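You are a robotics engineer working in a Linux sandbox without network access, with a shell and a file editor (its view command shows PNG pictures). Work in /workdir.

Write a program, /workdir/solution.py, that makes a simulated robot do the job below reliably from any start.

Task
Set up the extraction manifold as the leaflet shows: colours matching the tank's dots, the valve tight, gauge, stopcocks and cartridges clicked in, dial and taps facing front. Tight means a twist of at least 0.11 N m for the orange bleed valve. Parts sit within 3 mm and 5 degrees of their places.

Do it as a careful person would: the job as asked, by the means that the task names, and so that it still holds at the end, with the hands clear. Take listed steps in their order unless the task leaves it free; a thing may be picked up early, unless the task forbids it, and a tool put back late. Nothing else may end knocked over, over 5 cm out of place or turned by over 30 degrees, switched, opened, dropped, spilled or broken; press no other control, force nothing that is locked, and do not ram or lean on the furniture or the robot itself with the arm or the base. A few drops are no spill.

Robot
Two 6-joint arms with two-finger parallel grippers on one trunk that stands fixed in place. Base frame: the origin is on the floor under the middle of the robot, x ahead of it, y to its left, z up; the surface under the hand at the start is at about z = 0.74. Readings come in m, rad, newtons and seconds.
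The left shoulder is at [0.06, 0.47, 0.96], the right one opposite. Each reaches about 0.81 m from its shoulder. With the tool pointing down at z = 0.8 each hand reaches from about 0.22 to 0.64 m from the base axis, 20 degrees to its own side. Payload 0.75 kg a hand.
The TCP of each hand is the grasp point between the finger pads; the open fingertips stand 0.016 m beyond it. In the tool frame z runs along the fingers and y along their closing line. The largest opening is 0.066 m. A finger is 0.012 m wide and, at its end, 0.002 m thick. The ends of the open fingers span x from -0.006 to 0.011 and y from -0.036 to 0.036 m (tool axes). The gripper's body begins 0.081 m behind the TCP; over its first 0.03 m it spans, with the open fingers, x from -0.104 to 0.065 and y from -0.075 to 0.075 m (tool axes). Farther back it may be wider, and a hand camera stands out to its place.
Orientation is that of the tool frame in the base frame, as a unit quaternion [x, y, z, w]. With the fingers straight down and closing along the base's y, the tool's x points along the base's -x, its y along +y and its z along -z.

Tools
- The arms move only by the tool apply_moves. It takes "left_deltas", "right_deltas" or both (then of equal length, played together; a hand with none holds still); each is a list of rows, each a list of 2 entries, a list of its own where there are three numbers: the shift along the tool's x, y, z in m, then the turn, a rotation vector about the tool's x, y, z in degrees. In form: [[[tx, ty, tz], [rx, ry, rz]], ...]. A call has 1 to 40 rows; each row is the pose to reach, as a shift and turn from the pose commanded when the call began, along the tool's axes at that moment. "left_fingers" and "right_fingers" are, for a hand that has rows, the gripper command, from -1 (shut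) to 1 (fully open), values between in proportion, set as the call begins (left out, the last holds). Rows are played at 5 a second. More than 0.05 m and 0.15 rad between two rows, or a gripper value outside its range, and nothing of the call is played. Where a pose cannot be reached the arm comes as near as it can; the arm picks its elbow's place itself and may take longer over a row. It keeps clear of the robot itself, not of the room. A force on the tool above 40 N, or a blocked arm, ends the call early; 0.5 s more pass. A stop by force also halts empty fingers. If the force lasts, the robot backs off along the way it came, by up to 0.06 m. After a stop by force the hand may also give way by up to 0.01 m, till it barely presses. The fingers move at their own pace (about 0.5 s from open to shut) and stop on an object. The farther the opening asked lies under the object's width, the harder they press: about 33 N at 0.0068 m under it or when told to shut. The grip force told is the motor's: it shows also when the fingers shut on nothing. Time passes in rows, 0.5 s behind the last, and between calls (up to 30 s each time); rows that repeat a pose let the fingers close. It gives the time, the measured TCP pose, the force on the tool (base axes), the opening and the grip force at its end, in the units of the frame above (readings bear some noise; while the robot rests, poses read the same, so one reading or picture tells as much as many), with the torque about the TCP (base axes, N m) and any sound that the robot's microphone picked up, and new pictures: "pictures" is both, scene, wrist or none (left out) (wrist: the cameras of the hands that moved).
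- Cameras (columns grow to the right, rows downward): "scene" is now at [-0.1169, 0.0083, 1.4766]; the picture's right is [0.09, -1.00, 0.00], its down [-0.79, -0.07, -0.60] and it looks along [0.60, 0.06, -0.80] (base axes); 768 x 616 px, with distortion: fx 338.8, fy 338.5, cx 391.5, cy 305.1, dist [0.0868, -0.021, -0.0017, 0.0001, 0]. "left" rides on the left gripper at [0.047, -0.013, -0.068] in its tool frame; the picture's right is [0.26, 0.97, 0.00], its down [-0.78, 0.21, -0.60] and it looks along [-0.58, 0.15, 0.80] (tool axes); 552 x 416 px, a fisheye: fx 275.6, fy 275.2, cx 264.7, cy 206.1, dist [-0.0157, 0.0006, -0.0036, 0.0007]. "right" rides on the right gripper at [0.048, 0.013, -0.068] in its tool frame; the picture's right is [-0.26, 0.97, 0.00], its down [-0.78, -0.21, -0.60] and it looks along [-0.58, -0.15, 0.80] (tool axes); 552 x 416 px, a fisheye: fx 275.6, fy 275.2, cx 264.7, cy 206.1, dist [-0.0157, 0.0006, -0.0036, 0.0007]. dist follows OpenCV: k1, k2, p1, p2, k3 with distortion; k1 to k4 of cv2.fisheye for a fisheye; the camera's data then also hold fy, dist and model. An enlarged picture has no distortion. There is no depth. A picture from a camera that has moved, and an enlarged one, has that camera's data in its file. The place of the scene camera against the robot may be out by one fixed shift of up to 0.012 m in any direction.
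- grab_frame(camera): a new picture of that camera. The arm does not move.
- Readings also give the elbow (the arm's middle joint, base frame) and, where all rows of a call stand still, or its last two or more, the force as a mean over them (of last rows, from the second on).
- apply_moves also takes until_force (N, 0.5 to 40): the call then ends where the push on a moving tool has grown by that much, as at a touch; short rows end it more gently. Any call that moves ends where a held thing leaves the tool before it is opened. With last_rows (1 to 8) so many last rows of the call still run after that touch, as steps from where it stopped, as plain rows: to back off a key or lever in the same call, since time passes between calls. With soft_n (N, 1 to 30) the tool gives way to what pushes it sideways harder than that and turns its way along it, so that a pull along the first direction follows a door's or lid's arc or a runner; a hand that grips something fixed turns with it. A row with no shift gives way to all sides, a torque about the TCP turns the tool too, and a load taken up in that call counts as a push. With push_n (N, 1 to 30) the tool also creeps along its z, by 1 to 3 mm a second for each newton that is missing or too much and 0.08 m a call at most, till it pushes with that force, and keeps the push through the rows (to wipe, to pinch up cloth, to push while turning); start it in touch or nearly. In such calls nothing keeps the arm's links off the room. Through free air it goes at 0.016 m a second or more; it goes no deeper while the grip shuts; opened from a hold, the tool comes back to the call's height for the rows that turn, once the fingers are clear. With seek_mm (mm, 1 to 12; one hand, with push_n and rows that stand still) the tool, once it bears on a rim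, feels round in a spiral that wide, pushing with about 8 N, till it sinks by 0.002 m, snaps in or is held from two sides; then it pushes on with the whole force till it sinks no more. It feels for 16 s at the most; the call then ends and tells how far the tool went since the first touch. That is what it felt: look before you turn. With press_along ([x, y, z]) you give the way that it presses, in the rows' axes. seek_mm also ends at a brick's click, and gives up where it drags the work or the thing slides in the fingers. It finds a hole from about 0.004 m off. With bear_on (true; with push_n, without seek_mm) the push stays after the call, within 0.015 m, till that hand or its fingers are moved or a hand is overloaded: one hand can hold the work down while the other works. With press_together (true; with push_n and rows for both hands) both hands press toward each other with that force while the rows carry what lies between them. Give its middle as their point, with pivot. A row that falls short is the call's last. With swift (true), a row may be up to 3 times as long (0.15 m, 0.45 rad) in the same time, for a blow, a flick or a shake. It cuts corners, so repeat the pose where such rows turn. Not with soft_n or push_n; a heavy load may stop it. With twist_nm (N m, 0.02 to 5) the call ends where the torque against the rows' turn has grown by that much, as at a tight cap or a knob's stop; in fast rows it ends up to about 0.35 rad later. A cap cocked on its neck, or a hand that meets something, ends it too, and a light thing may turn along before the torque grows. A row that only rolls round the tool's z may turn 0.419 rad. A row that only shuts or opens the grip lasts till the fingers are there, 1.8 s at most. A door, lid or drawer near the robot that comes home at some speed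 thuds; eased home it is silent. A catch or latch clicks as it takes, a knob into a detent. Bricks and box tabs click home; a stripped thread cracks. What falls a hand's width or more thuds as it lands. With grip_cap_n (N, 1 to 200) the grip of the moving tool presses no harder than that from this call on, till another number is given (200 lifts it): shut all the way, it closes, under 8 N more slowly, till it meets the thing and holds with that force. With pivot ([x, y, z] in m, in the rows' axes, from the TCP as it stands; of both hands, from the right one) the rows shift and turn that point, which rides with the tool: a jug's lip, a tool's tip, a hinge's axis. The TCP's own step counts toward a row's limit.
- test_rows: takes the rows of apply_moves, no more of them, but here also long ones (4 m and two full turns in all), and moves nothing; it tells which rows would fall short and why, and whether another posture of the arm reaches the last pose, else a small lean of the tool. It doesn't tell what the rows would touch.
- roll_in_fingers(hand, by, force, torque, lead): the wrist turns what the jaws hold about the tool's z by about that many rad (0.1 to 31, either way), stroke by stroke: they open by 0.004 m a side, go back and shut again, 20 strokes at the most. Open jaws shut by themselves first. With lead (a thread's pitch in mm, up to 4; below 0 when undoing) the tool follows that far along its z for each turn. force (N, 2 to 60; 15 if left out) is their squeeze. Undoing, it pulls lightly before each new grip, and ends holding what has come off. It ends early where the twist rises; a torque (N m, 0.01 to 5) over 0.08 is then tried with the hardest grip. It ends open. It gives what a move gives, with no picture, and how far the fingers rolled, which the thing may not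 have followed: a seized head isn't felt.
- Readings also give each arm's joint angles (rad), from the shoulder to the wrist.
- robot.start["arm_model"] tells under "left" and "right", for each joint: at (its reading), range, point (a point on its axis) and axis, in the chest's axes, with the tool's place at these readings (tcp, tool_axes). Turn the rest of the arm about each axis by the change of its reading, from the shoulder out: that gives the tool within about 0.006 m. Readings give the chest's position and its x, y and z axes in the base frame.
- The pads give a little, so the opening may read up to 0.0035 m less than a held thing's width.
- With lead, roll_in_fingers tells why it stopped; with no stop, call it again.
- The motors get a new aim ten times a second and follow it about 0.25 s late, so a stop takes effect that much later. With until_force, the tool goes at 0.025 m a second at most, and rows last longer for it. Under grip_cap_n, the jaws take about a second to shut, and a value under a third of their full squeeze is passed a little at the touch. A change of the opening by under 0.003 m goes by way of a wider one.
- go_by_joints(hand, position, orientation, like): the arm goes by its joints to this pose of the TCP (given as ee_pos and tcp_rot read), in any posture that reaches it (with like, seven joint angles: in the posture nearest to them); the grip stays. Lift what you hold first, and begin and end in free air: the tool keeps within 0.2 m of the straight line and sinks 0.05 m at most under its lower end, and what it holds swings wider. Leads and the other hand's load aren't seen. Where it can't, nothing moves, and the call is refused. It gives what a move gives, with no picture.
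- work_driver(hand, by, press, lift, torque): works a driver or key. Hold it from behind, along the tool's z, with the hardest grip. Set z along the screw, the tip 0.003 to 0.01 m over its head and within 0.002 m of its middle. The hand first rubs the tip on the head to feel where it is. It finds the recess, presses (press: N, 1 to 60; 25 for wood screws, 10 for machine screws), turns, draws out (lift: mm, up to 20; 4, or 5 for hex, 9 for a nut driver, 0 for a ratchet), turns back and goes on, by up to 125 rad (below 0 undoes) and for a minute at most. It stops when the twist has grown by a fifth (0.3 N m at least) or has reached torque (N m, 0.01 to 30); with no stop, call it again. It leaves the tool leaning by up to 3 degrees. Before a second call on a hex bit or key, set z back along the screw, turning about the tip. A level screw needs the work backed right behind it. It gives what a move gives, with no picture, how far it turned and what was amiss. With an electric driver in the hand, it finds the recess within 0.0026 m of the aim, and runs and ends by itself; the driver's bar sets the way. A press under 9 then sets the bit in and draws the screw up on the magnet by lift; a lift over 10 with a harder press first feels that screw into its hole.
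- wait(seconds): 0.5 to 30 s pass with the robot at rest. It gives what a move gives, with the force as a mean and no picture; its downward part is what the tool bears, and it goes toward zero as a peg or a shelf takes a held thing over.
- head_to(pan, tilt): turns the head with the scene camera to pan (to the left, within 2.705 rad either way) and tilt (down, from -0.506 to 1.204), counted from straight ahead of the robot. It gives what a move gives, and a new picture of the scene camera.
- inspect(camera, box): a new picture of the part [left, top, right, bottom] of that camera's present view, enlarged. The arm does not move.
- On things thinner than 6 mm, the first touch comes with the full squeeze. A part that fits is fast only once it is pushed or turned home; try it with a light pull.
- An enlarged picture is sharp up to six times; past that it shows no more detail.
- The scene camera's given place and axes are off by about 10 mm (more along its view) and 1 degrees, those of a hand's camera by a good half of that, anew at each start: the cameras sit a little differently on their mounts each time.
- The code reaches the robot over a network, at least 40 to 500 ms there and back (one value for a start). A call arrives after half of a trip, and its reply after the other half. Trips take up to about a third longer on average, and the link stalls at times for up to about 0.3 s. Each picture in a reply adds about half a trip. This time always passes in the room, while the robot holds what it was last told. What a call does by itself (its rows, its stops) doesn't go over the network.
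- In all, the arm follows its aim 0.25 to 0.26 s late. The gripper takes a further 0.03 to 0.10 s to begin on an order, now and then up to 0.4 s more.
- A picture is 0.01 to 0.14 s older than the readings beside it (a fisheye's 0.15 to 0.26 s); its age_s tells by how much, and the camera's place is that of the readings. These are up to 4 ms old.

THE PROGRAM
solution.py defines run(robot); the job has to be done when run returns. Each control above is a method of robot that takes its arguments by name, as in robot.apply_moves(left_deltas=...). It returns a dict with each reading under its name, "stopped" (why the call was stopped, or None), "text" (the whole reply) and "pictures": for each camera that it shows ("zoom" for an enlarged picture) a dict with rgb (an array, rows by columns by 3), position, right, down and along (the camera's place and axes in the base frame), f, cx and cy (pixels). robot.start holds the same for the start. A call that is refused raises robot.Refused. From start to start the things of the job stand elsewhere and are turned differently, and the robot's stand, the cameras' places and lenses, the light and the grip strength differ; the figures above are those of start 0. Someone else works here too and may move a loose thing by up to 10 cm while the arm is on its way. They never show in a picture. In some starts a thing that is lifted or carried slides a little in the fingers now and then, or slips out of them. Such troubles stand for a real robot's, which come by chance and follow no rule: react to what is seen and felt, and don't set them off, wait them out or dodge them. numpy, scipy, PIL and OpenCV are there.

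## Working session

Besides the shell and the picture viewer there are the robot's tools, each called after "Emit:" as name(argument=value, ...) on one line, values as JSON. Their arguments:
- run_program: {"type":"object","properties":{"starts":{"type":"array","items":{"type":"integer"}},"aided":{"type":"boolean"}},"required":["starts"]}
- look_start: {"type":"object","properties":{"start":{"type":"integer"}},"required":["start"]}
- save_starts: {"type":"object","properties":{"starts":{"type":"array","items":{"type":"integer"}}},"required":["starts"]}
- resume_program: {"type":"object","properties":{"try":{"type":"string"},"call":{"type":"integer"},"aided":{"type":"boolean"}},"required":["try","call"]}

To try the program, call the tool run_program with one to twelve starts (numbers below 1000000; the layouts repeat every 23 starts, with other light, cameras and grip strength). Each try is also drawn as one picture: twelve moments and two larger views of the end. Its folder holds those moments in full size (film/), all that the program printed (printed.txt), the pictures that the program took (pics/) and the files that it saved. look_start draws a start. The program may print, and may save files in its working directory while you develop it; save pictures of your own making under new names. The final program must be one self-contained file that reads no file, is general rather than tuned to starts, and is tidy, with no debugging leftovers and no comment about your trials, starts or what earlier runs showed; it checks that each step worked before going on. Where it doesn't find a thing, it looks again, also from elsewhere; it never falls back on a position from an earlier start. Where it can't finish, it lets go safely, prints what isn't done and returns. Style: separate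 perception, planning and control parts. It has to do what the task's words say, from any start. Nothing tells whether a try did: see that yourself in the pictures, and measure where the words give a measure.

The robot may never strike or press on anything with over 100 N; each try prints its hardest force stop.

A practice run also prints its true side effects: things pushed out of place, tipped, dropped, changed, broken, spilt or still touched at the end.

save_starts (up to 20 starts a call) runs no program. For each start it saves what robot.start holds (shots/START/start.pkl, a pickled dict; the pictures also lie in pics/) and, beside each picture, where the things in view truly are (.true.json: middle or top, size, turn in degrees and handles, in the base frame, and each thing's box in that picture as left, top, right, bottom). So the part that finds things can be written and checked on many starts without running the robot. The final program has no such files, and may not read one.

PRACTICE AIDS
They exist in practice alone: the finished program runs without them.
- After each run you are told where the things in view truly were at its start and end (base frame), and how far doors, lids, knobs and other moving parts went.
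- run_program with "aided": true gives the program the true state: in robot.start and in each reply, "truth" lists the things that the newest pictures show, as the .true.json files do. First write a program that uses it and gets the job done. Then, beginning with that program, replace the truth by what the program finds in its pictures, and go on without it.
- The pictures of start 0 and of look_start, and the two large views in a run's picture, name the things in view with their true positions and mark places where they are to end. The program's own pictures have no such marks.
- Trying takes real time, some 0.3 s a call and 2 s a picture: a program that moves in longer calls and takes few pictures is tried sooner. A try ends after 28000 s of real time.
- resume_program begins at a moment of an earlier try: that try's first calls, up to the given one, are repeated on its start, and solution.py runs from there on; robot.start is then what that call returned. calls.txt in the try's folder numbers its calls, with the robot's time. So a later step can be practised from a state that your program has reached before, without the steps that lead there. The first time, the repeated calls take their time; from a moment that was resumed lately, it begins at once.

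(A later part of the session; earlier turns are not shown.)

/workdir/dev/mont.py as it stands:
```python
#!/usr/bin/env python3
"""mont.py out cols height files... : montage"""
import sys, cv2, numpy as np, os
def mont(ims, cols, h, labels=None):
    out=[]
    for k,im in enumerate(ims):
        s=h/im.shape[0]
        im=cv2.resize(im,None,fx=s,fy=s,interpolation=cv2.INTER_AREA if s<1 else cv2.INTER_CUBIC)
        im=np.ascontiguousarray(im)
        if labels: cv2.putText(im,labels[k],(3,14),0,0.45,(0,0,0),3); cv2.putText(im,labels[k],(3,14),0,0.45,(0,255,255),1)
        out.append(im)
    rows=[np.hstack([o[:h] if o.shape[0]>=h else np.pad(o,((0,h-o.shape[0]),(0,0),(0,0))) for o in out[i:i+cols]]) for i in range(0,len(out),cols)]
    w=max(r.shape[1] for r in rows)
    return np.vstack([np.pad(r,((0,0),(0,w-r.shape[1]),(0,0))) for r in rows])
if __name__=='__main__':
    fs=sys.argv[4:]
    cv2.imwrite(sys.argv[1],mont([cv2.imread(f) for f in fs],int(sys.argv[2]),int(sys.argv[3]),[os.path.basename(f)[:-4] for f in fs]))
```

```bash
cd /workdir; dev/lg 033_start2 | sed -n 1,200p
```

```text
== /workdir/runs/033_start2
 v0 pin green stopcock False 0.26 0.18 0.26 0.23 [0.639 -0.331 0.755] err [235.4 -192.4 -10.6] tilt 0/0 yaw 0/-165.0
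SURVEY call 29 tank [0.54 0.106 0.74 ] lost [] lying ['valve', 'gauge']
 v1 fingers left 1.00/14 1.00/31 s0.8 [0.3 1.9 2.7 0. 0.2 -0.1]
 v2 fingers left 1.00/13 1.00/14 s0.9 [0.4 0.3 -1.1 0.1 -0.3 0.1]
 v3 fingers right 0.82/33 0.95/21 s1.7 [3.7 -3.5 4.7 -0. -0.2 -0.1]
 v4 fingers right 1.00/15 1.00/15 s0.6 [0.1 -0.2 0.8 -0. -0.1 -0. ]
 v5 ok 1/1 l tank 93/176 f82 s1.8 [-4.6 1.2 0. 0. -0. 0.6] 
 v6 ok 1/1 l tank 94/240 f74 s1.2 [-0.6 0.3 -0. -0. 0. 0.1] 
 v7 ok 1/1 l rack 99/131 tube 0/0 f0 s1.1 [-1.8 0.6 0.1 0. -0. 0.2] err [0.4 -1.8 0. ] tilt 0/0 yaw 35/34.4
 v8 ok 1/1 r tank 90/179 f81 s2.6 [0.6 -0.2 -0. 0. 0. -0. ] 
 v9 ok 1/1 r tank 93/247 f75 s1.5 [-0. -0.1 -0. 0. 0. 0.1] 
 v10 ok 1/1 r tray 78/114 rack 0/0 f50 s3.1 [0.5 -0.1 0. -0. -0. 0. ] 
PLAN call 54 valve right to [0.38 0. ] tilt 0 h 24 lean 30 pick 28@-103 put 30@30 gap 7.0 0.1s
 v11 pin valve True 0.39 0.90 0.54 0.49 0.90 [0.46 -0.192 0.761] err [-1.5 -2.1 1.2] tilt 58/59
 v12 ok 1/1 r valve 82/114 f100 s3.4 [-0.2 2.2 -1.2 -0.1 0.3 0.3] err [-2.8 -3.3 0.5] tilt 58/59
 v13 ok 1/1 r valve 75/99 f92 s0.3 [0.2 -0. -0. -0.1 -0.3 -0. ] err [-0.8 -2.8 0.1] tilt 0/0
 hover call 69 [0.1 -0.1 2.9 -0. 0.1 0.1] inhand [1.9 -0.1 -0.4 -0.4 -0.1 0.1] w 24.2 calls 8
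 lower -0.6 calls 3 off [0.4 -0.1]
 v14 ok 1/2 r+s valve 67/132,0/0 f95 s0.6 [-0.3 -0.1 0.2 0.5 0.4 0. ] err [-1.5 -3.4 -0.2] tilt 0/0 alt 0.67 0.68
PLAN call 76 valve left final h 24 lean 30 pick 30@-30 put 30@-60 gap 7.0 0.0s
 v16 ok 1/1 l valve 79/113 f50 s0.4 [0. 0.1 0. 0. 0. 0. ] err [-1.6 -3.3 -0.1] tilt 0/0
 v17 ok 1/1 l valve 83/117 f95 s2.5 [-1.4 -1.2 -0.1 -0.5 0.8 0.3] err [-2. -2.1 -0.6] tilt 1/1
 v18 ok 1/1 l+s valve 85/116,21/24 tank 83/90,94/49 f97 s3.5 [-0.1 0.1 -0.1 -0.1 0. -0.2] err [-0.6 -3.2 2.7] tilt 0/0
 v20 ok 1/1 l+s valve 85/118,35/20 tank 88/89,92/36 f96 s3.5 [-0.1 0.1 0.1 0. 0.1 0.1] err [-0.7 -2.7 2.4] tilt 1/0
 hover call 101 [0.1 0.3 13.4 0. -0. -0. ] inhand [-1.5 1.8 -0.5 -0. 0.7 0.2] w 24.1 calls 17
 lower 3.7 calls 2 off [0.1 0.8]
 v22 ok 1/1 l+s valve 90/116,94/35 tank 92/71,100/28 f100 s2.6 [-0.1 -1. -0.4 -0.7 -0. -0.3] err [0. -3.1 0.2] tilt 0/1
 v24 ok 1/1 l+s valve 83/110,92/36 tank 86/63,94/34 f100 s1.9 [-0. 0. 0.3 0.4 -0. -0. ] err [-0.3 -3.1 0.3] tilt 0/0
 v26 ok 1/1 l+s valve 83/110,97/36 tank 87/67,97/29 f100 s2.8 [-0.2 -0.1 -3.7 -0.1 -0. 0. ] err [0.1 -2.8 0.5] tilt 0/0
 tighten call 190 ('left', 12, 20.734656633648218) -1 4 12 9 3 -3 6 12 6 4 -5 3 16 17 25
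SEATED call 190 t 415 real 468 valve misfit 0.3 -0.2 0.4 0.0 [0.533, 0.268, 0.796] -29.0 0
PLAN call 190 gauge right to [0.38 -0. ] tilt 0 h 44 lean -10 pick 52@-54 put 10@-30 gap 7.0 0.3s
 v28 pin gauge True 0.64 0.66 0.22 0.28 0.66 [0.495 -0.443 0.756] err [-6.1 -1.9 -1.5] tilt 63/56
PLAN call 193 gauge right final h 44 lean 40 pick 16@-239 put 40@-270 gap 7.0 0.0s
 v29 ok 1/2 r gauge 65/120 f100 s4.4 [2.7 -2.5 -0. -2.3 -4.4 1.4] err [-5.3 -2.5 -0.5] tilt 63/58 alt 0.65 0.66
 v30 ok 1/3 r gauge 51/95 f92 s2.9 [1.8 -0. -1. -0.1 0.3 0.9] err [-5.7 -2.8 -1.2] tilt 63/59 alt 0.51 0.51 0.52
 v31 ok 1/4 r+s gauge 38/116,57/61 tank 76/96,86/43 f80 s2.5 [-0.3 -2. -0.3 -3.3 0.6 0. ] err [-2.1 -3.2 -0.2] tilt 4/3 yaw -180/0.6 alt 0.45 0.44 0.44 0.45
 v33 ok 1/4 r+s gauge 43/130,49/63 tank 63/105,87/38 f79 s3.9 [0.2 1.5 0.1 2.3 -0.3 -0.1] err [-2. -3.1 1.2] tilt 1/2 yaw 179/-0.1 alt 0.45 0.44 0.45 0.45
 hover call 211 [0.5 -0.2 13.4 0.1 0. -0.1] inhand [0.2 0. 0. -0.8 0.8 0.8] w 19.2 calls 11
 call 212  ['went: [0.0003, -0.0004, -0.0002]', 'heard: snap', 'sank; ']
 v35 ok 1/2 r+s gauge 67/94,55/74 tank 81/70,100/22 f50 s2.4 [0.6 -0.4 0.1 1.4 -0.1 -1.1] err [-1.5 -2.5 -0. ] tilt 0/2 yaw 179/-1.3 alt 0.62 0.62
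SEATED call 216 t 459 real 524 gauge misfit 1.7 -0.3 2.3 -1.3 [0.535, -0.048, 0.811] 89.0 0
PLAN call 216 rack left final h 76 lean 25 pick 25@20 put 25@-15 gap 7.0 0.1s
 v37 ok 1/1 l rack 98/95 f100 s0.7 [0.2 -0. -0.1 0. -0. 0.3] err [0.4 -2.3 0. ] tilt 0/0 yaw 35/34.8
 v38 ok 1/1 l rack 97/92 f95 s1.3 [1.4 -0.5 -0.1 -0. 0.1 -0. ] err [0.3 -2.3 -0.3] tilt 1/1 yaw 35/34.7
 v39 ok 1/1 l+s rack 96/91,84/179 tank 78/81,95/202 f62 s2.0 [-0.2 -0. -0.1 0. 0.2 0. ] err [-0.1 -3.1 -0.2] tilt 1/0 yaw 0/0.0
 v41 ok 1/1 l+s rack 91/90,85/177 tank 84/86,96/227 f94 s1.7 [0.2 0. -0. -0. -0.2 0. ] err [-0. -3.4 -0.8] tilt 0/0 yaw 0/0.0
 hover call 236 [0.4 -0.2 100.2 -0.2 -0. 0.1] inhand [-0.3 0.3 0. 0. 0.1 -0.2] w 14.9 calls 11
 lower -1.4 calls 10 off [1.7 0.2]
 v43 ok 1/1 l+s rack 100/75,93/133 tank 87/86,97/230 f100 s1.8 [-1.7 -0.1 0.8 0.2 0.8 -0.3] err [-0.9 -2.9 -0.6] tilt 0/0 yaw 0/-0.1
SEATED call 250 t 498 real 571 rack misfit 1.1 -0.6 0.3 -0.2 [0.535, 0.11, 0.798] -90.0 0
PLAN call 250 blue tube right to [0.38 0. ] tilt 0 h 68 lean 10 pick 10@30 put 10@60 gap 7.0 11.3s
 v45 ok 1/1 r tube 100/120 tray 76/37 f50 s0.8 [-0.4 0.3 0.3 0.1 0. -0. ] err [-3. -2.7 0.6] tilt 0/0
 v46 ok 1/1 r tube 94/63 f82 s1.5 [0.5 0.1 -0.4 -0.5 0.6 0. ] err [-3.3 -2.8 -0.5] tilt 1/0
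 v47 ok 1/1 r tube 90/63 f90 s0.7 [0. 0. -0.2 -0. 0.1 0. ] err [-1.6 -1.7 0.8] tilt 1/0
 hover call 264 [0.3 0. 3.3 0. 0. -0.2] inhand [-1.2 -1.3 -0. -0.9 0.7 0. ] w 14.3 calls 6
 lower -0.4 calls 3 off [1.5 1. ]
 v48 ok 1/1 r+s tube 100/125,100/31 f100 s1.0 [-0.6 0.2 0.4 -0.1 0.4 -0. ] err [-1.7 -2.6 0.5] tilt 0/0
PLAN call 271 blue tube left final h 68 lean 30 pick 30@-75 put 30@-30 gap 7.0 drop 7 1.2s
 v50 ok 1/1 l tube 100/108 f0 s0.7 [-0.1 -0. 0.1 -0.1 0.1 -0. ] err [-1.8 -2.6 0.7] tilt 0/0
 v51 ok 1/1 l tube 88/68 f86 s1.1 [-0.6 -0.8 -0.1 -0.6 -0.1 0.1] err [-2.4 -2.2 -0.4] tilt 1/1
 v52 ok 1/1 l+s tube 88/91,35/17 rack 100/20,89/35 f73 s2.0 [0.4 0.4 -0.2 0.3 -0.3 -0.1] err [-0.7 -3. 3.9] tilt 1/0
 v54 ok 1/1 l+s tube 90/102,100/14 rack 95/37,96/23 f80 s3.9 [-0.1 0.2 0. 0.1 0.1 0. ] err [-2.2 -2.8 1.5] tilt 1/0
 hover call 289 [-0.1 0.2 38.4 -0.5 -0. -0.1] inhand [0.8 0.9 -0.5 -0.2 -0.5 -0.2] w 14.3 calls 10
 lower -0.3 calls 3 off [0.1 -0.1]
 v56 ok 1/1 l+s tube 100/110,100/19 rack 100/24,97/30 f100 s2.3 [0.6 0.4 0.9 -0. -0. 0. ] err [-1.9 -2.2 -0.9] tilt 1/0
SEATED call 296 t 584 real 681 blue tube misfit 1.4 0.9 0.1 0.0 [0.535, 0.028, 0.796] -15.0 1
PLAN call 296 green tube right to [0.38 0. ] tilt 0 h 68 lean 10 pick 10@15 put 10@60 gap 7.0 3.4s
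 v58 ok 1/1 r tube 98/118 tray 86/35 f50 s0.7 [-0.1 0.2 -0. 0.3 0.2 0. ] err [-3.4 -2.5 0.3] tilt 0/0
 v59 ok 1/1 r tube 94/62 f91 s1.1 [1. -0.4 -0.4 -0.7 -0.2 -0. ] err [-2.9 -3.1 -0.7] tilt 1/1
 v60 ok 1/1 r tube 94/62 f86 s0.5 [0.2 0. -0.1 0. -0.1 -0. ] err [-1.4 -1.7 0.4] tilt 0/0
 hover call 316 [0.1 0.2 2.5 0. -0. 0. ] inhand [-0.7 -1.1 -0.5 -0.8 -0.1 -0.2] w 14.9 calls 12
 lower 0.3 calls 2 off [1.4 0. ]
 v61 ok 1/1 r+s tube 99/121,100/44 f100 s0.6 [-0.4 0.4 0.2 0.2 0. -0. ] err [-1.9 -2. 1. ] tilt 0/0
PLAN call 322 green tube left final h 68 lean 30 pick 30@-75 put 30@0 gap 7.0 0.5s
 v63 ok 1/1 l tube 100/109 f0 s1.1 [-0.1 -0.3 -0.2 -0.2 0.2 -0. ] err [-1.8 -2.1 0.8] tilt 0/0
 v64 ok 1/1 l tube 82/73 f85 s1.1 [-1.1 -1.1 0.2 -0.7 0.2 0.1] err [-2.4 -2. -0.3] tilt 1/1
 v65 ok 1/4 l+s tube 91/93,20/40 rack 96/73,93/30 f86 s1.6 [0.1 0.3 -0.3 0.3 -0.2 0. ] err [-1.8 -2.4 2.5] tilt 1/0 alt 0.70 0.70 0.70 0.71
 v67 ok 1/1 l+s tube 93/104,21/33 rack 98/53,90/20 f96 s1.0 [0. 0.1 0. 0.1 -0. 0. ] err [-1.5 -2.2 2.4] tilt 0/0
 hover call 344 [-0.3 0.2 39.3 -0.2 0. 0.1] inhand [1. 1.2 -1.4 -0. -0.3 0.2] w 14.5 calls 14
 lower 1.3 calls 5 off [1.1 -0.2]
 v69 ok 1/1 l+s tube 82/112,43/42 rack 100/19,82/17 f100 s1.7 [0.2 0.6 0.4 0.2 0.2 -0. ] err [-2.4 -3.1 1. ] tilt 0/0
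SEATED call 353 t 660 real 763 green tube misfit 0.8 1.6 0.3 0.0 [0.537, 0.069, 0.795] 30.0 0
PLAN call 353 yellow tube right to [0.38 0. ] tilt 0 h 68 lean 20 pick 20@30 put 20@45 gap 7.0 0.4s
 v71 ok 1/1 r tube 97/118 tray 70/43 f50 s1.5 [-0.9 0.5 0.4 0.3 0.2 -0. ] err [-3.1 -2.3 0.6] tilt 0/0
 v72 ok 1/1 r tube 92/63 f83 s1.9 [1.1 0.5 -0.9 -0.4 -0.5 -0. ] err [-2.4 -3.1 -0.8] tilt 1/0
 v73 ok 1/1 r tube 74/65 f82 s0.4 [-0.1 0.1 -0. 0. 0. -0. ] err [-2.1 -1.8 0.3] tilt 1/0
 hover call 367 [0.2 -0.1 2.7 0. 0.1 -0.3] inhand [1.1 -0.6 -0.6 -0.7 -0.7 0.1] w 14.6 calls 6
 lower -0.8 calls 3 off [0.5 0.8]
 v74 ok 1/1 r+s tube 98/128,100/13 f93 s1.3 [-1. 0.1 0.7 -0.1 0. -0. ] err [-2.4 -2. 0.5] tilt 0/0
PLAN call 374 yellow tube left final h 68 lean 20 pick 20@-60 put 20@-30 gap 7.0 0.2s
 v76 ok 1/1 l tube 92/113 f38 s0.8 [-0.2 -0. 0.2 -0.1 0. 0. ] err [-2.6 -2. 0.7] tilt 0/0
 v77 ok 1/1 l tube 82/67 f95 s1.4 [0.6 -0.6 -0.3 -0.4 0.2 -0. ] err [-2.8 -2.3 -0.1] tilt 1/1
 v78 ok 1/1 l+s tube 93/85,89/19 rack 94/54,88/34 f97 s1.2 [-0.3 0.1 -0.2 0.2 0.3 0. ] err [-1.5 -2.7 0.2] tilt 0/0
 v80 ok 1/1 l+s tube 88/113,94/18 rack 100/40,85/27 f92 s1.8 [-0.1 0.1 0.1 0. 0. 0. ] err [-1.4 -2.8 0.2] tilt 0/0
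 hover call 396 [-0.1 -0.2 40. -0.1 0.1 -0.2] inhand [-1.1 0.1 -1.2 0.2 0.9 -0.1] w 14.4 calls 14
 lower 0.8 calls 5 off [-0.1 0.1]
 v82 ok 1/1 l+s tube 91/120,94/36 rack 100/35,90/20 f100 s1.1 [0.1 -0.7 0.5 -0.1 0.2 -0. ] err [-1.6 -2.4 0.8] tilt 0/0
SEATED call 405 t 725 real 831 yellow tube misfit 0.7 1.3 0.2 0.0 [0.536, 0.151, 0.795] -45.0 0
PLAN call 405 red tube right to [0.38 0. ] tilt 0 h 68 lean 10 pick 10@15 put 10@60 gap 7.0 1.2s
 v84 ok 1/1 r tube 100/120 tray 85/34 f50 s0.9 [-0.5 0.4 0.2 0.3 0.3 0. ] err [-3.3 -2.3 0.5] tilt 0/0
 v85 ok 1/1 r tube 83/60 f94 s1.1 [1.1 -0.3 -0.9 -0.5 -0.5 -0.1] err [-2.8 -2.9 -0. ] tilt 1/1
 v86 ok 1/1 r tube 90/61 f91 s0.4 [-0. -0.2 -0.1 -0.1 0.1 0. ] err [-1.3 -1.2 0.5] tilt 1/0
 hover call 423 [0.2 -0.3 2.8 0. -0.1 0. ] inhand [-2.3 -1.7 -1.3 -0.9 -0.2 -0.2] w 14.5 calls 10
 lower -0.9 calls 3 off [0.1 -0.6]
 v87 ok 1/1 r+s tube 99/122,100/44 f100 s1.3 [-0.8 0.5 1.1 0. -0.4 -0. ] err [-2.2 -2.1 0.7] tilt 0/0
PLAN call 430 red tube left final h 68 lean 10 pick 10@-60 put 10@-90 gap 7.0 0.8s
 v89 ok 1/1 l tube 92/120 f50 s0.8 [-0.1 -0.1 0. -0.1 0.1 -0. ] err [-2.2 -2.1 0.8] tilt 0/0
 v90 ok 1/1 l tube 91/64 f99 s1.2 [-0.4 -0.8 -0.2 -0.3 0.6 -0. ] err [-2. -2.5 0.7] tilt 1/1
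 v91 ok 1/1 l+s tube 91/88,88/25 rack 99/81,92/24 f96 s2.1 [0.1 0.1 -0.8 0.6 -0.1 -0. ] err [-1.4 -2.5 0.5] tilt 1/0
 v93 ok 1/1 l+s tube 95/99,92/25 rack 100/61,96/23 f98 s3.3 [0. 0.2 0.2 0. -0. 0. ] err [-1.3 -3.2 0.5] tilt 1/1
 hover call 450 [0. -0. 39.2 0.1 -0.1 -0.2] inhand [-0.7 0.4 -1.6 0.4 0.5 -0.1] w 14.3 calls 12
 lower 0.4 calls 5 off [1.4 -0.8]
 v95 ok 1/1 l+s tube 87/124,90/42 rack 97/37,100/24 f98 s2.5 [-0.2 0.1 0.7 0. 0.2 -0.1] err [-1.8 -2.5 0.6] tilt 0/0
SEATED call 459 t 793 real 906 red tube misfit 1.2 1.0 0.3 0.0 [0.537, 0.192, 0.795] -74.0 0
PLAN call 459 lid left final h 36 lean 40 pick 40@-75 put 40@15 gap 7.0 0.0s
 v97 ok 1/1 l lid 87/149 f90 s1.4 [0.4 -0.7 0.6 -0. -0. -0.2] err [0.6 -1.8 -0.9] tilt 0/0 yaw -90/-90.4
 v98 ok 1/1 l lid 80/130 f70 s0.5 [0.4 0.2 -0.1 0.2 -0. 0.4] err [0.5 -1.8 -1.3] tilt 1/1 yaw -90/-90.2
 v99 ok 1/4 l+s lid 71/130,88/107 tank 54/48,27/160 f71 s2.6 [-0.4 -0. -0.2 -0.1 0.2 -0. ] err [-1.5 -3.2 -0.8] tilt 0/1 yaw 0/0.1 alt 0.78 0.78 0.78 0.79
 v101 ok 1/1 l+s lid 69/130,89/101 tank 60/30,47/113 f83 s0.8 [-0. -0. -0. -0. 0.1 0. ] err [-1.2 -2.9 -1.8] tilt 0/0 yaw 0/0.4
 hover call 477 [-0.2 0.2 8.7 -0.2 0.1 0.2] inhand [-0.1 0.2 1.5 -0. 0.2 0.1] w 21.2 calls 11
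 lower -1.3 calls 4 off [0.2 -0.6]
 v103 ok 1/1 l+s lid 77/146,83/155 tank 83/36,100/78 f68 s2.1 [0.1 -0.2 1. 0.1 -0. 0.1] err [-1.2 -2.2 -0.5] tilt 0/0 yaw 0/-0.1
SEATED call 485 t 827 real 953 lid misfit 0.9 -0.4 0.2 -0.2 [0.534, 0.109, 0.868] -90.0 0
PLAN call 485 blue stopcock right final h 27 lean 40 pick 40@59 put 40@60 gap 7.0 0.0s
 v105 ok 1/1 r stopcock 85/120 tray 0/0 f0 s1.5 [0.3 -0.1 -0.1 -0.1 -0.6 1. ] err [-3.1 -1.9 0.4] tilt 0/0 yaw 0/-0.0
 v106 ok 1/1 r stopcock 88/110 f82 s1.7 [1.1 0.8 -0.1 1.6 0.2 0.4] err [-3.1 -1.5 0.2] tilt 1/2 yaw 1/0.3
 v107 ok 1/4 r+s stopcock 57/90,77/13 lid 83/169,86/43 f49 s1.3 [0.3 0.2 -0.1 1.2 -1.4 -0. ] err [-1. -2.9 0.2] tilt 1/1 yaw 0/0.0 alt 0.59 0.57 0.57 0.59
 v109 ok 1/4 r+s stopcock 54/105,71/17 lid 77/154,82/40 f52 s2.1 [0. -0.1 0.2 0.6 -0.7 0.4] err [-1.9 -2.6 1. ] tilt 3/1 yaw 0/0.4 alt 0.57 0.54 0.54 0.57
 hover call 502 [-0.1 -0.4 10. 0.4 -0.5 0.6] inhand [0.5 1.4 0.3 3.6 -1.7 0.7] w 10.7 calls 9
 call 503  ['went: [0.0014, 0.0021, -0.0009]', 'heard: snap', 'sank; ']
 v111 ok 1/1 r+s stopcock 79/97,91/35 lid 81/138,86/44 f0 s3.7 [-0.9 -1. 0.2 -1.1 1.4 0. ] err [-2.4 -3.2 -0.1] tilt 0/0 yaw 1/0.5
SEATED call 507 t 862 real 1000 blue stopcock misfit 0.0 0.7 0.3 0.2 [0.532, 0.03, 0.879] -89.0 0
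PLAN call 507 green stopcock left final h 25 lean 40 pick 40@-46 put 40@-45 gap 7.0 0.0s
 v113 ok 1/1 l stopcock 79/111 tray 0/0 f0 s0.8 [0.1 0. -0. 0. -0.3 -0.1] err [-2.5 -2.1 0. ] tilt 0/0 yaw 0/-0.6
 v114 ok 1/1 l stopcock 74/126 f85 s1.7 [0.7 0.1 -0. -1.3 0.3 -0. ] err [-2.6 -2.7 -0.3] tilt 2/2 yaw 0/-0.8
 v115 ok 1/4 l+s stopcock 42/86,0/0 lid 81/132,86/37 f79 s0.8 [0.1 0.1 -0. 0.2 -0.3 -0.3] err [-2.1 -2.7 1.6] tilt 1/1 yaw 1/-0.2 alt 0.42 0.39 0.39 0.42
 v117 ok 1/4 l+s stopcock 43/108,0/0 lid 74/136,79/14 f62 s1.7 [-0.1 0.1 0.1 -0.1 -0.1 -0.1] err [-1.8 -2.8 1. ] tilt 1/1 yaw 1/0.1 alt 0.43 0.44 0.43 0.43
 hover call 527 [-0.3 0.1 8.6 0.1 -0.1 0. ] inhand [-0.8 0.2 -0.9 -1.3 0.1 -0.5] w 11.1 calls 11
 call 528  ['went: [-0.0002, -0.0006, -0.0008]', 'heard: snap', 'sank; ']
 v119 ok 1/1 l+s stopcock 82/99,91/35 lid 81/121,87/38 f0 s1.3 [-0.6 0.9 0. 0.4 0.2 0.5] err [-2.2 -2.6 -0.2] tilt 0/0 yaw 1/0.8
SEATED call 532 t 898 real 1046 green stopcock misfit 0.1 0.6 0.2 0.6 [0.532, 0.07, 0.879] -89.0 0
PLAN call 532 yellow stopcock right to [0.38 0. ] tilt 0 h 25 lean 10 pick 10@29 put 10@30 gap 7.0 0.2s
 v121 ok 1/1 r stopcock 78/98 tray 0/0 f0 s1.2 [-0. 0.1 0.1 -0.2 -0.2 0.5] err [-3. -1.9 0.1] tilt 0/0 yaw 0/-0.1
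 v122 ok 1/1 r stopcock 77/100 f90 s1.0 [0.6 0.5 0. 0.2 -0.3 0.4] err [-2.8 -2.3 0.1] tilt 0/1 yaw 0/0.1
 v123 ok 1/1 r stopcock 86/99 f90 s0.9 [0. 0.1 -0.3 0.2 0.4 0.3] err [-2.2 -1.5 0.1] tilt 0/1 yaw 0/0.2
 hover call 551 [0.1 0.2 2.6 0.1 0. -0.3] inhand [-2.3 -1.2 -0.4 0.3 0.4 0. ] w 10.6 calls 10
 lower -0.0 calls 3 off [0.7 1.7]
 v124 ok 1/1 r+s stopcock 86/126,80/35 f100 s0.7 [-0.1 -0.2 0.3 -0.4 0.5 -0.1] err [-2.2 -2.2 0.7] tilt 0/0 yaw 0/0.1
PLAN call 558 yellow stopcock left final h 25 lean 20 pick 20@-45 put 20@-45 gap 7.0 0.0s
 v126 ok 1/1 l stopcock 77/119 f50 s0.9 [-0.1 -0.1 0.1 0.1 -0. -0.6] err [-2.4 -2.3 0.8] tilt 0/0 yaw 0/-0.5
 v127 ok 1/1 l stopcock 80/115 f88 s4.4 [0.6 -0.6 0. -3. -3. -6.2] err [-1.5 -2.9 -0.2] tilt 4/4 yaw -7/-6.8
 v128 ok 1/4 l+s stopcock 54/95,29/21 lid 96/119,93/58 f87 s2.0 [-0.2 -0.1 0. -0.2 0.3 -0.6] err [-1.2 -2.6 2.9] tilt 1/0 yaw 0/-0.5 alt 0.49 0.49 0.49 0.48
 v130 ok 1/4 l+s stopcock 59/112,48/23 lid 96/84,90/40 f95 s1.2 [-0. 0. 0.1 -0. -0.1 -0.2] err [-1.3 -3.3 2.2] tilt 0/0 yaw 0/-0.0 alt 0.57 0.57 0.58 0.57
 hover call 575 [-0. 0.2 9. 0.1 -0.2 -0.2] inhand [-0.1 -0. 0.9 -3.1 -3. -7. ] w 11.1 calls 9
 call 576  ['went: [-0.0004, -0.0002, -0.0008]', 'heard: snap', 'sank; ']
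 v132 ok 1/1 l+s stopcock 84/96,100/35 lid 89/64,95/43 f50 s1.8 [-0.7 0.5 -0.6 0.3 0.4 -0.2] err [-1.4 -2.5 0.1] tilt 0/0 yaw 0/-0.1
SEATED call 580 t 960 real 1132 yellow stopcock misfit 0.1 0.7 0.2 -0.3 [0.531, 0.152, 0.879] -90.0 0
PLAN call 580 red stopcock right to [0.38 0. ] tilt 0 h 25 lean 10 pick 9@45 put 10@45 gap 7.0 0.2s
 v134 ok 1/1 r stopcock 81/106 tray 0/0 f50 s1.5 [0.3 0.1 -0.1 -0.2 -0.6 0.6] err [-3.1 -1.8 0.6] tilt 0/1 yaw 0/0.2
 v135 ok 1/1 r stopcock 87/105 f81 s1.4 [1.3 0.3 -0.3 0.2 -0.8 -0. ] err [-3. -1.8 0.6] tilt 0/0 yaw 0/-0.1
 v136 ok 1/1 r stopcock 87/102 f86 s0.8 [0.1 0. -0.2 -0.1 0.1 -0. ] err [-2. -1.8 0.4] tilt 0/0 yaw 0/-0.1
 hover call 595 [-0.1 -0.3 3. 0.2 0. 0.1] inhand [-0.2 -0.6 -0.6 0.1 -0.6 -0.4] w 11.3 calls 6
 lower -0.5 calls 3 off [1.4 0.6]
 v137 ok 1/1 r+s stopcock 80/132,81/26 f100 s1.1 [-0.4 -0.2 0.7 -0.5 0.8 0.3] err [-1.6 -2.3 0.7] tilt 0/1 yaw 0/0.1
PLAN call 602 red stopcock left final h 25 lean 20 pick 20@-45 put 20@-45 gap 7.0 0.0s
 v139 ok 1/1 l stopcock 75/119 f50 s1.3 [-0.1 -0.1 0.1 0.2 -0.2 -0.8] err [-1.7 -2.4 0.7] tilt 0/0 yaw 0/-0.7
 v140 ok 1/1 l stopcock 75/112 f89 s1.4 [1.3 -0.6 0. 0.5 -1.8 0.4] err [-1.9 -1.3 -0.3] tilt 1/2 yaw 0/-0.6
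 v141 ok 1/4 l+s stopcock 50/76,94/17 lid 100/145,97/60 f86 s2.5 [0.8 -0.6 -1.3 -0.8 -2.8 1.9] err [-0.8 -2.8 -0.2] tilt 1/3 yaw 1/2.4 alt 0.58 0.60 0.64 0.63
 v143 ok 2/2 l+s stopcock 83/106,90/21 lid 94/113,96/46 f100 s0.9 [-1. 0.7 1.5 0.8 3. -1.4] err [-0.9 -3.1 0.6] tilt 4/3 yaw -1/-1.3 alt 0.50 0.84
 hover call 621 [-0.2 0.1 8.8 0.1 -0.1 -0.1] inhand [0.2 0.8 0.3 0.6 -1.7 0.8] w 11.0 calls 11
 call 622  ['went: [-0.0003, 0.0, -0.0008]', 'heard: snap', 'sank; ']
 v145 ok 1/1 l+s stopcock 86/103,86/37 lid 97/91,95/41 f50 s1.1 [-0.8 0.4 -0.3 0.6 0.3 -0.4] err [-1.3 -2.4 -0.1] tilt 0/0 yaw 0/-0.1
SEATED call 626 t 1020 real 1207 red stopcock misfit 0.1 0.7 0.2 -0.1 [0.531, 0.193, 0.879] -90.0 0
PLAN call 626 green cartridge right final h 42 lean 50 pick 50@-15 put 50@46 gap 7.0 0.3s
 v147 ok 1/1 r cartridge 74/129 tray 77/91 f93 s1.7 [0.3 -0.3 0.1 -0.4 -0.6 -0. ] err [-2.5 -2.2 -0.5] tilt 0/1
 v148 ok 1/3 r cartridge 65/84 f96 s1.3 [0.8 -0.1 -0. -0.8 0. 0. ] err [-2.1 -2.9 -1. ] tilt 0/1 alt 0.65 0.66 0.66
 v149 ok 1/4 r+s cartridge 55/94,0/3 stopcock 80/30,100/21 f88 s1.4 [-1.5 0.6 -0.3 0.8 1.6 -0. ] err [-1. -2.3 2.5] tilt 2/2 alt 0.54 0.54 0.55 0.54
 v151 ok 1/4 r+s cartridge 45/103,40/5 stopcock 76/29,88/8 f87 s2.0 [0.9 -0.3 0.1 -0.5 -1.2 -0. ] err [-2. -3.4 1.4] tilt 1/1 alt 0.44 0.45 0.45 0.45
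 hover call 644 [-0.1 -0.2 11.5 -0.4 -1.2 0.1] inhand [0.2 -0.8 0.2 -0.8 0.2 -0.2] w 14.4 calls 9
 call 645  ['went: [0.0011, 0.0012, -0.0011]', 'heard: pop, snap', 'sank; ']
 v153 ok 1/2 r+s cartridge 62/136,81/36 stopcock 54/13,82/17 f77 s3.8 [-2.9 1.4 -0.8 0.7 2.9 -0. ] err [-1.5 -2.9 -0.4] tilt 0/0 alt 0.66 0.65
SEATED call 649 t 1055 real 1251 green cartridge misfit 0.3 1.8 0.4 0.0 [0.536, 0.071, 0.923] -29.0 0
PLAN call 649 blue cartridge right final h 42 lean 40 pick 40@-30 put 40@45 gap 7.0 0.2s
 v155 ok 1/1 r cartridge 90/134 tray 84/63 f88 s1.6 [0. 0.1 0. -0.2 -0.2 -0. ] err [-2.7 -2. -0.3] tilt 0/0
 v156 ok 1/3 r cartridge 63/83 f96 s2.7 [2.2 0.3 -0.2 -0.7 -1. -0.1] err [-3.7 -4. -2.2] tilt 0/1 alt 0.63 0.64 0.63
 v157 ok 1/4 r+s cartridge 49/82,38/13 stopcock 74/35,89/35 f77 s1.4 [-1.5 1.3 -0.4 1.5 1.8 0. ] err [-2.5 -2.5 1.3] tilt 2/2 alt 0.47 0.46 0.48 0.46
 v159 ok 1/4 r+s cartridge 39/101,75/8 stopcock 93/29,90/31 f64 s0.7 [-0. 0.1 0.1 0.1 -0. 0. ] err [-2.4 -3. 1.5] tilt 1/0 alt 0.41 0.42 0.43 0.41
 hover call 668 [-0.2 -0.4 11.1 -0. -0. 0.2] inhand [-0.8 0.4 -1.9 0.5 1. -0.3] w 13.8 calls 11
 call 669  ['went: [0.0012, 0.0018, -0.0054]', 'heard: pop, snap', 'sank; ']
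 v161 ok 1/1 r+s cartridge 83/145,64/36 stopcock 91/11,95/19 f86 s2.9 [-2.6 1.4 -0.1 0.1 0.7 0. ] err [-2. -3. -0.] tilt 0/1
SEATED call 673 t 1087 real 1295 blue cartridge misfit 0.1 2.0 0.5 0.0 [0.536, 0.03, 0.923] -13.0 0
PLAN call 673 yellow cartridge right to [0.38 0. ] tilt 0 h 42 lean 10 pick 10@15 put 10@60 gap 7.0 0.5s
 v163 ok 1/1 r cartridge 81/122 tray 92/53 f100 s1.8 [0.6 0.3 0. 0. -0.4 0. ] err [-2.8 -2.8 -0.3] tilt 0/0
 v164 ok 1/1 r cartridge 76/92 f90 s0.9 [0.7 0.5 -0.3 -0.2 -0.2 -0. ] err [-2.9 -3.4 -0.7] tilt 0/0
 v165 ok 1/1 r cartridge 77/92 f95 s0.3 [0.1 0.2 0.2 0.2 -0.2 -0. ] err [-1.9 -2. -0.6] tilt 0/1
 hover call 687 [0.3 -0.1 2.6 -0.2 0.1 0.1] inhand [-0.5 -0.5 -0.4 -0.3 -0.4 0.4] w 14.4 calls 6
 lower -0.1 calls 2 off [0.7 0.6]
 v166 FAIL 1/2 r+s cartridge 0/163,3/29 f98 s1.3 [0. 0. 0. 0. 0. 0.] err [11.7 32.7 26.8] tilt 88/0 alt 0.01 0.06
```

```bash
cd /workdir; dev/lg 033_start2 | sed -n 201,260p; cat dev/src/c_things.py
```

```text
MISHAP call 693 yellow cartridge it did not stay where it was put | let_go < place < step
 v168 ok 1/1 s tank 100/90 valve 100/25 s2.2 [0.2 -0.2 -0. -0. -0. 0.1] 
 v169 ok 1/1 s tray 90/204 s2.8 [0.4 1.1 -0. 0. -0. -0.2] 
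 v170 ok 1/1 s mat 82/158 s0.5 [-0.1 -0.1 -0. 0. -0. 0. ] 
 v171 ok 1/1 s cartridge 88/65 s3.4 [-0.2 1. 0. -0. -0. 0. ] err [-4.1 -2.5 -0.5] tilt 0/0
 v172 pin yellow cartridge True 0.67 0.67 [0.366 -0.034 0.75 ] err [-2.7 -2.2 0.5] tilt 88/87
SURVEY call 703 tank [0.532 0.108 0.74 ] lost [] lying ['yellow cartridge']
PLAN call 703 yellow cartridge left final h 58 lean 90 pick 16@-111 put 90@-105 gap 7.0 0.5s
 v173 pin yellow cartridge True 0.70 0.70 [0.366 -0.035 0.748] err [-2.5 -2.7 -0.7] tilt 88/87
 v174 ok 1/3 l cartridge 55/83 f82 s3.2 [0.2 1.2 0.9 -1. -0.4 0. ] err [-2.9 -1.9 -1.3] tilt 87/86 alt 0.55 0.54 0.54
 v175 ok 1/1 l+s cartridge 57/87,84/81 stopcock 0/0,91/35 f96 s1.7 [-1. -0.2 -0.3 -0.2 0.8 0. ] err [-2.1 -3.1 0.4] tilt 1/1
 v177 ok 1/4 l+s cartridge 57/93,80/79 stopcock 0/0,100/31 f97 s2.3 [-0.5 -0.1 -0.1 0. 0.3 -0. ] err [-1.6 -2.5 -0. ] tilt 0/0 alt 0.67 0.66 0.66 0.67
 hover call 721 [-0.2 0.4 11.4 0.1 0.1 -0.1] inhand [-2.2 -1.3 -1.5 -1. 1.1 -0.4] w 14.0 calls 11
 call 722  ['went: [0.0006, -0.0001, -0.0048]', 'heard: pop, snap', 'sank; ']
 v179 ok 1/1 l+s cartridge 79/115,77/74 stopcock 0/0,90/20 f100 s1.5 [0.1 -0.9 -0.1 0.1 0.1 0. ] err [-0.8 -2.4 -0.4] tilt 0/0
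SEATED call 726 t 1157 real 1387 yellow cartridge misfit 0.5 1.4 0.3 0.0 [0.535, 0.152, 0.923] -47.0 0
PLAN call 726 red cartridge right to [0.38 0. ] tilt 0 h 42 lean 10 pick 10@15 put 10@60 gap 7.0 0.2s
 v181 ok 1/1 r cartridge 81/137 tray 96/67 f98 s1.6 [0.4 0.1 -0. 0. -0.3 -0. ] err [-3.8 -2.2 -0.5] tilt 0/0
 v182 ok 1/1 r cartridge 76/94 f90 s0.7 [0.7 -0. 0.3 -0.4 -0.2 0. ] err [-3.2 -2.1 -0.3] tilt 1/1
 v183 ok 1/1 r cartridge 75/91 f95 s0.2 [0. 0.1 -0. 0.2 -0. 0. ] err [-2.2 -1.6 -0.5] tilt 1/0
 hover call 741 [0.4 -0.1 2.9 -0. -0.1 0.1] inhand [-0.9 -0.5 0.3 -0.4 0.1 -0.1] w 14.2 calls 6
 lower -0.4 calls 3 off [1. 0.6]
 v184 FAIL 1/2 r+s cartridge 1/166,12/25 f98 s2.6 [0. 0. 0. 0. 0. 0.] err [8.1 31.7 26.6] tilt 88/0 alt 0.02 0.09
MISHAP call 748 red cartridge it did not stay where it was put | let_go < place < step
 v186 ok 1/1 s tank 100/90 valve 96/25 s1.4 [0.2 -0.2 -0. 0. -0. 0. ] 
 v187 ok 1/1 s tray 92/208 s0.6 [-0.2 0.1 -0. 0. -0. 0. ] 
 v188 ok 1/1 s mat 89/158 s1.2 [-0.2 0. -0. 0. -0.1 -0. ] 
 v189 pin red cartridge True 0.65 0.65 [0.371 -0.033 0.748] err [-1.6 -2.2 -0.6] tilt 88/86
SURVEY call 757 tank [0.532 0.108 0.74 ] lost [] lying ['red cartridge']
PLAN call 757 red cartridge left final h 58 lean 90 pick 16@-105 put 90@-105 gap 7.0 0.5s
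 v190 pin red cartridge True 0.68 0.68 [0.371 -0.034 0.748] err [-2.3 -2.7 -0.7] tilt 88/87
 v191 ok 1/3 l cartridge 67/82 f93 s2.5 [-0.5 1.3 0.6 -0.4 0.3 0.1] err [-3.1 -2.7 -1. ] tilt 88/87 alt 0.67 0.61 0.63
 v192 ok 1/4 l+s cartridge 49/83,84/81 stopcock 0/0,92/36 f93 s0.9 [-0.3 -0. -0.2 -0.1 0.2 0. ] err [-1.1 -3. 0.2] tilt 0/0 alt 0.66 0.67 0.67 0.67
 v194 ok 1/4 l+s cartridge 51/88,91/76 stopcock 0/0,100/32 f93 s1.7 [-0.3 -0.1 -0.1 -0. 0.1 -0. ] err [-1.1 -2.5 -0.3] tilt 0/1 alt 0.70 0.70 0.70 0.70
 hover call 773 [-0.4 0.2 11.3 -0.1 0.4 0. ] inhand [-1.4 -0.9 -0.5 -0.7 0.9 -0.1] w 14.0 calls 9
 call 774  ['went: [0.0046, 0.0019, -0.0033]', 'heard: snap, pop']
 v196 ok 1/1 l+s cartridge 72/101,84/73 stopcock 95/41,94/18 f100 s4.9 [2.7 -4.3 2.4 0. 1.3 0.1] err [-1.2 -2.3 -0. ] tilt 0/0
SEATED call 778 t 1247 real 1508 red cartridge misfit 0.0 1.8 0.4 0.0 [0.535, 0.193, 0.923] -96.0 0
END call 780 t 1254 real 1511 cpu 187 undone []


# The things of the job. Each stands on the origin of its frame, with its front toward -x.

TABLE_TOP = 0.74
BOARD = 10 * MM
SEATS = {RED: 82, YELLOW: 41, GREEN: -41, BLUE: -82}
PORT_Y, PORT_TOP = 158, 52.2
TANK_FLOOR, RIM = 14, 112
RACK_FLOOR, RACK_TOP = 3, 40
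LID_SKIRT, LID_PLATE, LID_PORT = 6.5, 16.5, 23.7
STOPCOCK_TOP = 30.8
TUBE_ROW, CARTRIDGE_ROW, FITTING_ROW, STOPCOCK_ROW = 89.5, 29.8, -29.8, -89.5
COLUMNS = (81, 27, -27, -81)


def tank_shape():
    s = Shape()
    s.box((-55.6, 55.6), (-181.7, 181.7), (0, 7.1), WHITE, TOP_EDGES)
    s.box((-44, 44), (-109, 109), (7, TANK_FLOOR), UNKNOWN, NO_EDGES)
    for k in (-1, 1):
        s.box((-18.7, 18.7), (k * 115, k * 178.6), (7, 39.6), WHITE, TOP_EDGES)
        s.post(0, k * PORT_Y, (39.6, PORT_TOP), 8.3, BRASS, 4.6)
        s.box((k * 44.1, k * 49.8), (-114.8, 114.8), (RIM - 0.1, RIM), MINT, TOP_EDGES)
        s.box((-49.8, 49.8), (k * 109.2, k * 114.8), (RIM - 0.1, RIM), MINT, TOP_EDGES)
        s.box((k * 44, k * 50), (-115, 115), (7, RIM), GLASS)
        s.box((-50, 50), (k * 109, k * 115), (7, RIM), GLASS)
    s.rod((18, -PORT_Y, 22), (42, -PORT_Y, 22), 4, BRASS, traced=NO_EDGES)
    for colour, y in SEATS.items():
        s.rod((-50.3, y, 96), (-50.5, y, 96), 8.99, colour, traced=TOP_EDGES)
    return s.done()


def tray_shape():
    s = Shape()
    s.box((-122.9, 115.8), (-114.7, 114.7), (-6.7, 0), GREY)
    for y in COLUMNS:
        s.post(TUBE_ROW, y, (0, 27.6), 13, GREY, 8.7, TOP_EDGES)
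        s.post(CARTRIDGE_ROW, y, (0, 27.5), 13, GREY, 8.6, NO_EDGES)
        s.post(STOPCOCK_ROW, y, (0, 7), 7, GREY, 3.4, NO_EDGES)
    for y in (-54, 54):
        s.post(FITTING_ROW, y, (0, 11), 8.5, GREY, 4.6, NO_EDGES)
    return s.done()


def mat_shape():
    s = Shape()
    s.box((-120, 120), (-125, 125), (-6.7, 0), GREY)
    return s.done()


def slab_shape(x, y, z, paint):
    s = Shape()
    s.box(x, y, z, paint, NO_EDGES)
    return s.done()


def rack_shape(_):
    s = Shape()
    s.box((-41, 41), (-105.9, 105.9), (0, RACK_FLOOR), WHITE, TOP_EDGES)
    s.box((-22, 22), (-106, 106), (RACK_TOP - 3, RACK_TOP), WHITE, TOP_EDGES)
    for k in (-1, 1):
        s.box((-20, 20), (k * 100, k * 103), (RACK_FLOOR, RACK_TOP - 3), UNKNOWN, NO_EDGES)
    for y in SEATS.values():
        s.post(0, y, (RACK_TOP, RACK_TOP + 0.05), 8.8, HOLE, traced=TOP_EDGES)
        s.post(0, y, (RACK_FLOOR, 11), 11.5, UNKNOWN, traced=NO_EDGES)
    s.post(0, 0, (RACK_FLOOR, RACK_TOP - 3), 4, UNKNOWN, traced=NO_EDGES)
    s.post(0, 0, (RACK_TOP, 87.5), 7.8, BLACK)
    return s.done()


def lid_shape(_):
    s = Shape()
    s.box((-43, 43), (-108, 108), (0, LID_SKIRT), UNKNOWN, NO_EDGES)
    s.box((-52, 52), (-117.5, 117.5), (LID_SKIRT, LID_PLATE), WHITE, TOP_EDGES)
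    for colour, y in SEATS.items():
        s.post(0, y, (LID_PLATE, LID_PLATE + 0.2), 13.45, colour, traced=TOP_EDGES)
        s.post(0, y, (LID_PLATE, LID_PORT), 6.1, WHITE, 3.1)
    s.post(0, 0, (LID_PLATE, 25.8), 7.8, BLACK)
    s.post(0, 0, (25.8, 43.9), 10.8, BLACK)
    return s.done()


def tube_shape(colour):
    s = Shape()
    s.post(0, 0, (0, 75), 7.95, GLASS)
    s.post(0, 0, (52.5, 71.3), 8.02, colour, 8)
    return s.done()


def stopcock_shape(colour):
    s = Shape()
    s.post(0, 0, (0, 6.8), 2.5, colour)
    s.post(0, 0, (6.8, STOPCOCK_TOP), 5.9, colour, 4.0)
    s.rod((-8.2, 0, 14.8), (6.7, 0, 14.8), 3.8, WHITE)
    s.box((-14.9, -8.2), (-1.3, 1.3), (9.0, 20.6), WHITE)
    return s.done()


def cartridge_shape(colour):
    s = Shape()
    s.post(0, 0, (0, 9), 2.5, WHITE)
    s.post(0, 0, (9, 30), 7.7, WHITE)
    s.post(0, 0, (30, 70.8), 7.7, UNKNOWN, traced=NO_EDGES)
    s.post(0, 0, (46.5, 66.2), 7.8, colour)
    s.post(0, 0, (70.8, 72), 10.45, colour, 6.5)
    return s.done()


def gauge_shape(_):
    s = Shape()
    s.post(0, 0, (0, 11), 4, BRASS)
    s.post(0, 0, (11, 19), 6.5, BRASS)
    s.rod((9, 0, 39.5), (-10.5, 0, 39.5), 20.75, BLACK)
    s.rod((-10.5, 0, 39.5), (-10.55, 0, 39.5), 18.5, WHITE, traced=TOP_EDGES)
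    return s.done()


def valve_shape(_):
    s = Shape()
    s.post(0, 0, (0, 4.7), 4, GLASS)
    s.post(0, 0, (4.7, 11), 3.9, BRASS)
    s.post(0, 0, (11, 17.7), 6.5, BRASS)
    s.post(0, 0, (17.7, 28), 12.85, ORANGE)
    s.post(0, 0, (28, 30.4), 11.5, ORANGE, traced=NO_EDGES)
    s.post(0, 0, (30.4, 30.45), 11.5, LIT_ORANGE, traced=TOP_EDGES)
    return s.done()


# The hand, in the tool's frame. A finger's frame lies at its side of the opening.

FINGERTIP = np.array([3.5, 0, 16]) * MM
WIDEST = 66 * MM
PAD_GIVE = 1.2 * MM


def finger_shape(side):
    sections = [(16, (-1.5, 8.5), (-0.1, 1.4)), (-25, (-17, 16.4), (4.2, 19.8)), (-40, (-23.5, 21), (5.7, 25.5)),
                (-48, (-28, 30), (6.5, 28)), (-72, (-28, 30), (7, 28))]
    s = Shape()
    for k, (front, back) in enumerate(zip(sections, sections[1:])):
        s.block([(xs[i], side * ys[j], z) for i in (0, 1) for j in (0, 1) for z, xs, ys in (back, front)],
                ROBOT, NO_EDGES if k else ALL_EDGES)
    return s.done()


def palm_shape(side):
    s = Shape()
    s.box((-24, 26), (-77, 77), (-99, -72), ROBOT, NO_EDGES)
    s.box((-40, 18), (-45, 45), (-135, -85), ROBOT, NO_EDGES)
    s.box((-114, -40), (-23, 23), (-136, -95), ROBOT, NO_EDGES)
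    s.box((26, 66), (side * 1, -side * 27), (-92, -68), GLASS)
    s.rod((0, 0, -135), (0, 0, -225), 40, ROBOT, traced=NO_EDGES)
    return s.done()


def limb_shape(length):
    s = Shape()
    s.post(0, 0, (-30, length), 45, ROBOT, traced=NO_EDGES)
    return s.done()


class Kind:
    """A kind of loose part: how it can be held, how it can lie, and how it goes to its seat.

    A hold is a height, the width there, the headings that it allows (None: any) and a cost. A rest is a tilt and a
    spin, in degrees. The part enters its seat by its depth, and is clear of all around the seat at its rise. Where the
    hand has no room to take it all the way down, it may slide down by itself by one of its drops.
    """

    HEADINGS = np.arange(0, 360, 15)
    DEPTH, SHALLOW = 5 * MM, 3 * MM

    def __init__(self, name, shape, paint, holds, rests, yaws, depth, rise, drops=(0,)):
        self.name, self.shape, self.paint, self.yaws = name, shape, paint, np.array(yaws) * DEG
        self.round = len(yaws) == len(self.HEADINGS)
        self.rests = [rot_y(tilt * DEG) @ rot_z(spin * DEG) for tilt, spin in rests]
        self.depth, self.rise, self.drops = depth * MM, rise * MM, np.array(drops) * MM
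        self.bulky = len(rests) == 1
        self.clicks = name in ('gauge', 'stopcock', 'cartridge')
        self.elbow = {'lid': (1.25, 0.95), 'rack': (1.1, 0.7)}.get(name, (0.95, 0.45))
        self.lean_to_see = (32 if name == 'valve' else 14) * DEG
        leans = np.r_[-20:21:10, 25:56:5] if self.bulky else np.r_[-130:-59:15, -50:51:10, 60:136:15]
        skin, finger = shape(RED).skin(1.5 * MM if not self.bulky else 6 * MM), finger_shape(1)
        found = []
        for height, width, headings, cost in holds:
            for lean in leans * DEG:
                fits = None
                for heading in np.array(self.HEADINGS if headings is None else headings) * DEG:
                    R = leaning(heading, lean)
                    grasp = pose(EZ * height * MM - R @ (FINGERTIP - EZ * (self.DEPTH if abs(lean) < 1 else self.SHALLOW)), R)
                    if fits is None or not self.round:
                        points = apply(inv(grasp), skin)
                        points[:, 1] = np.abs(points[:, 1]) - width * MM / 2
                        points = points[points[:, 1] > 0]
                        fits = not len(points) or finger.distance(points).min() > -0.3 * MM
                    if fits:
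                        found.append((grasp, width * MM, cost))
        self.grasps, self.widths, self.costs = (np.array(column) for column in zip(*found))


def make_kinds():
    any_yaw, upright = Kind.HEADINGS, (0, 0)
    kinds = [
        Kind('valve', valve_shape, ORANGE, [(24, 25.6, None, 0)], [upright, (63, 0), (90, 0), (180, 0)], any_yaw, 11, 25),
        Kind('gauge', gauge_shape, BLACK, [(39, 42, (0, 180), 0), (44, 20.7, (90, 270), 0.3)],
             [upright, (90, 0), (90, 180), (63, 90), (63, 270)], [0], 11, 25),
        Kind('rack', rack_shape, WHITE, [(76, 15.4, None, 0), (81, 15.4, None, 0.3)], [upright], [0, 180],
             RIM - TANK_FLOOR, 110, (0, 4)),
        Kind('tube', tube_shape, None, [(68, 16, None, 0), (55, 16, None, 0.3), (38, 16, None, 0.6)],
             [upright, (90, 0)], any_yaw, RACK_TOP - RACK_FLOOR, 105, (0, 7, 14, 21, 27)),
        Kind('lid', lid_shape, WHITE, [(36, 21.6, None, 0)], [upright], [0], LID_SKIRT, 25),
        Kind('stopcock', stopcock_shape, None, [(25, 12, None, 0), (27.5, 12, None, 0.4), (16, 12, (0, 180), 0.3)],
             [upright, (90, 108), (90, 252), (90, 54), (90, 306), (90, 0)], [0], 6.4, 22),
        Kind('cartridge', cartridge_shape, None,
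             [(42, 15.4, None, 0), (58, 15.7, None, 0.2), (26, 15.4, None, 0.1), (18, 15.4, None, 0.5), (12, 15.4, None, 1)],
             [upright, (88, 0), (180, 0)], any_yaw, 9, 22)]
    return {kind.name: kind for kind in kinds}
```

```bash
cd /workdir/runs/033_start2; python ../../dev/mont.py /tmp/m.jpg 4 380 v028* v029* v030* v031* v032* v035* v036* v166*
```

```text
(no output)
```

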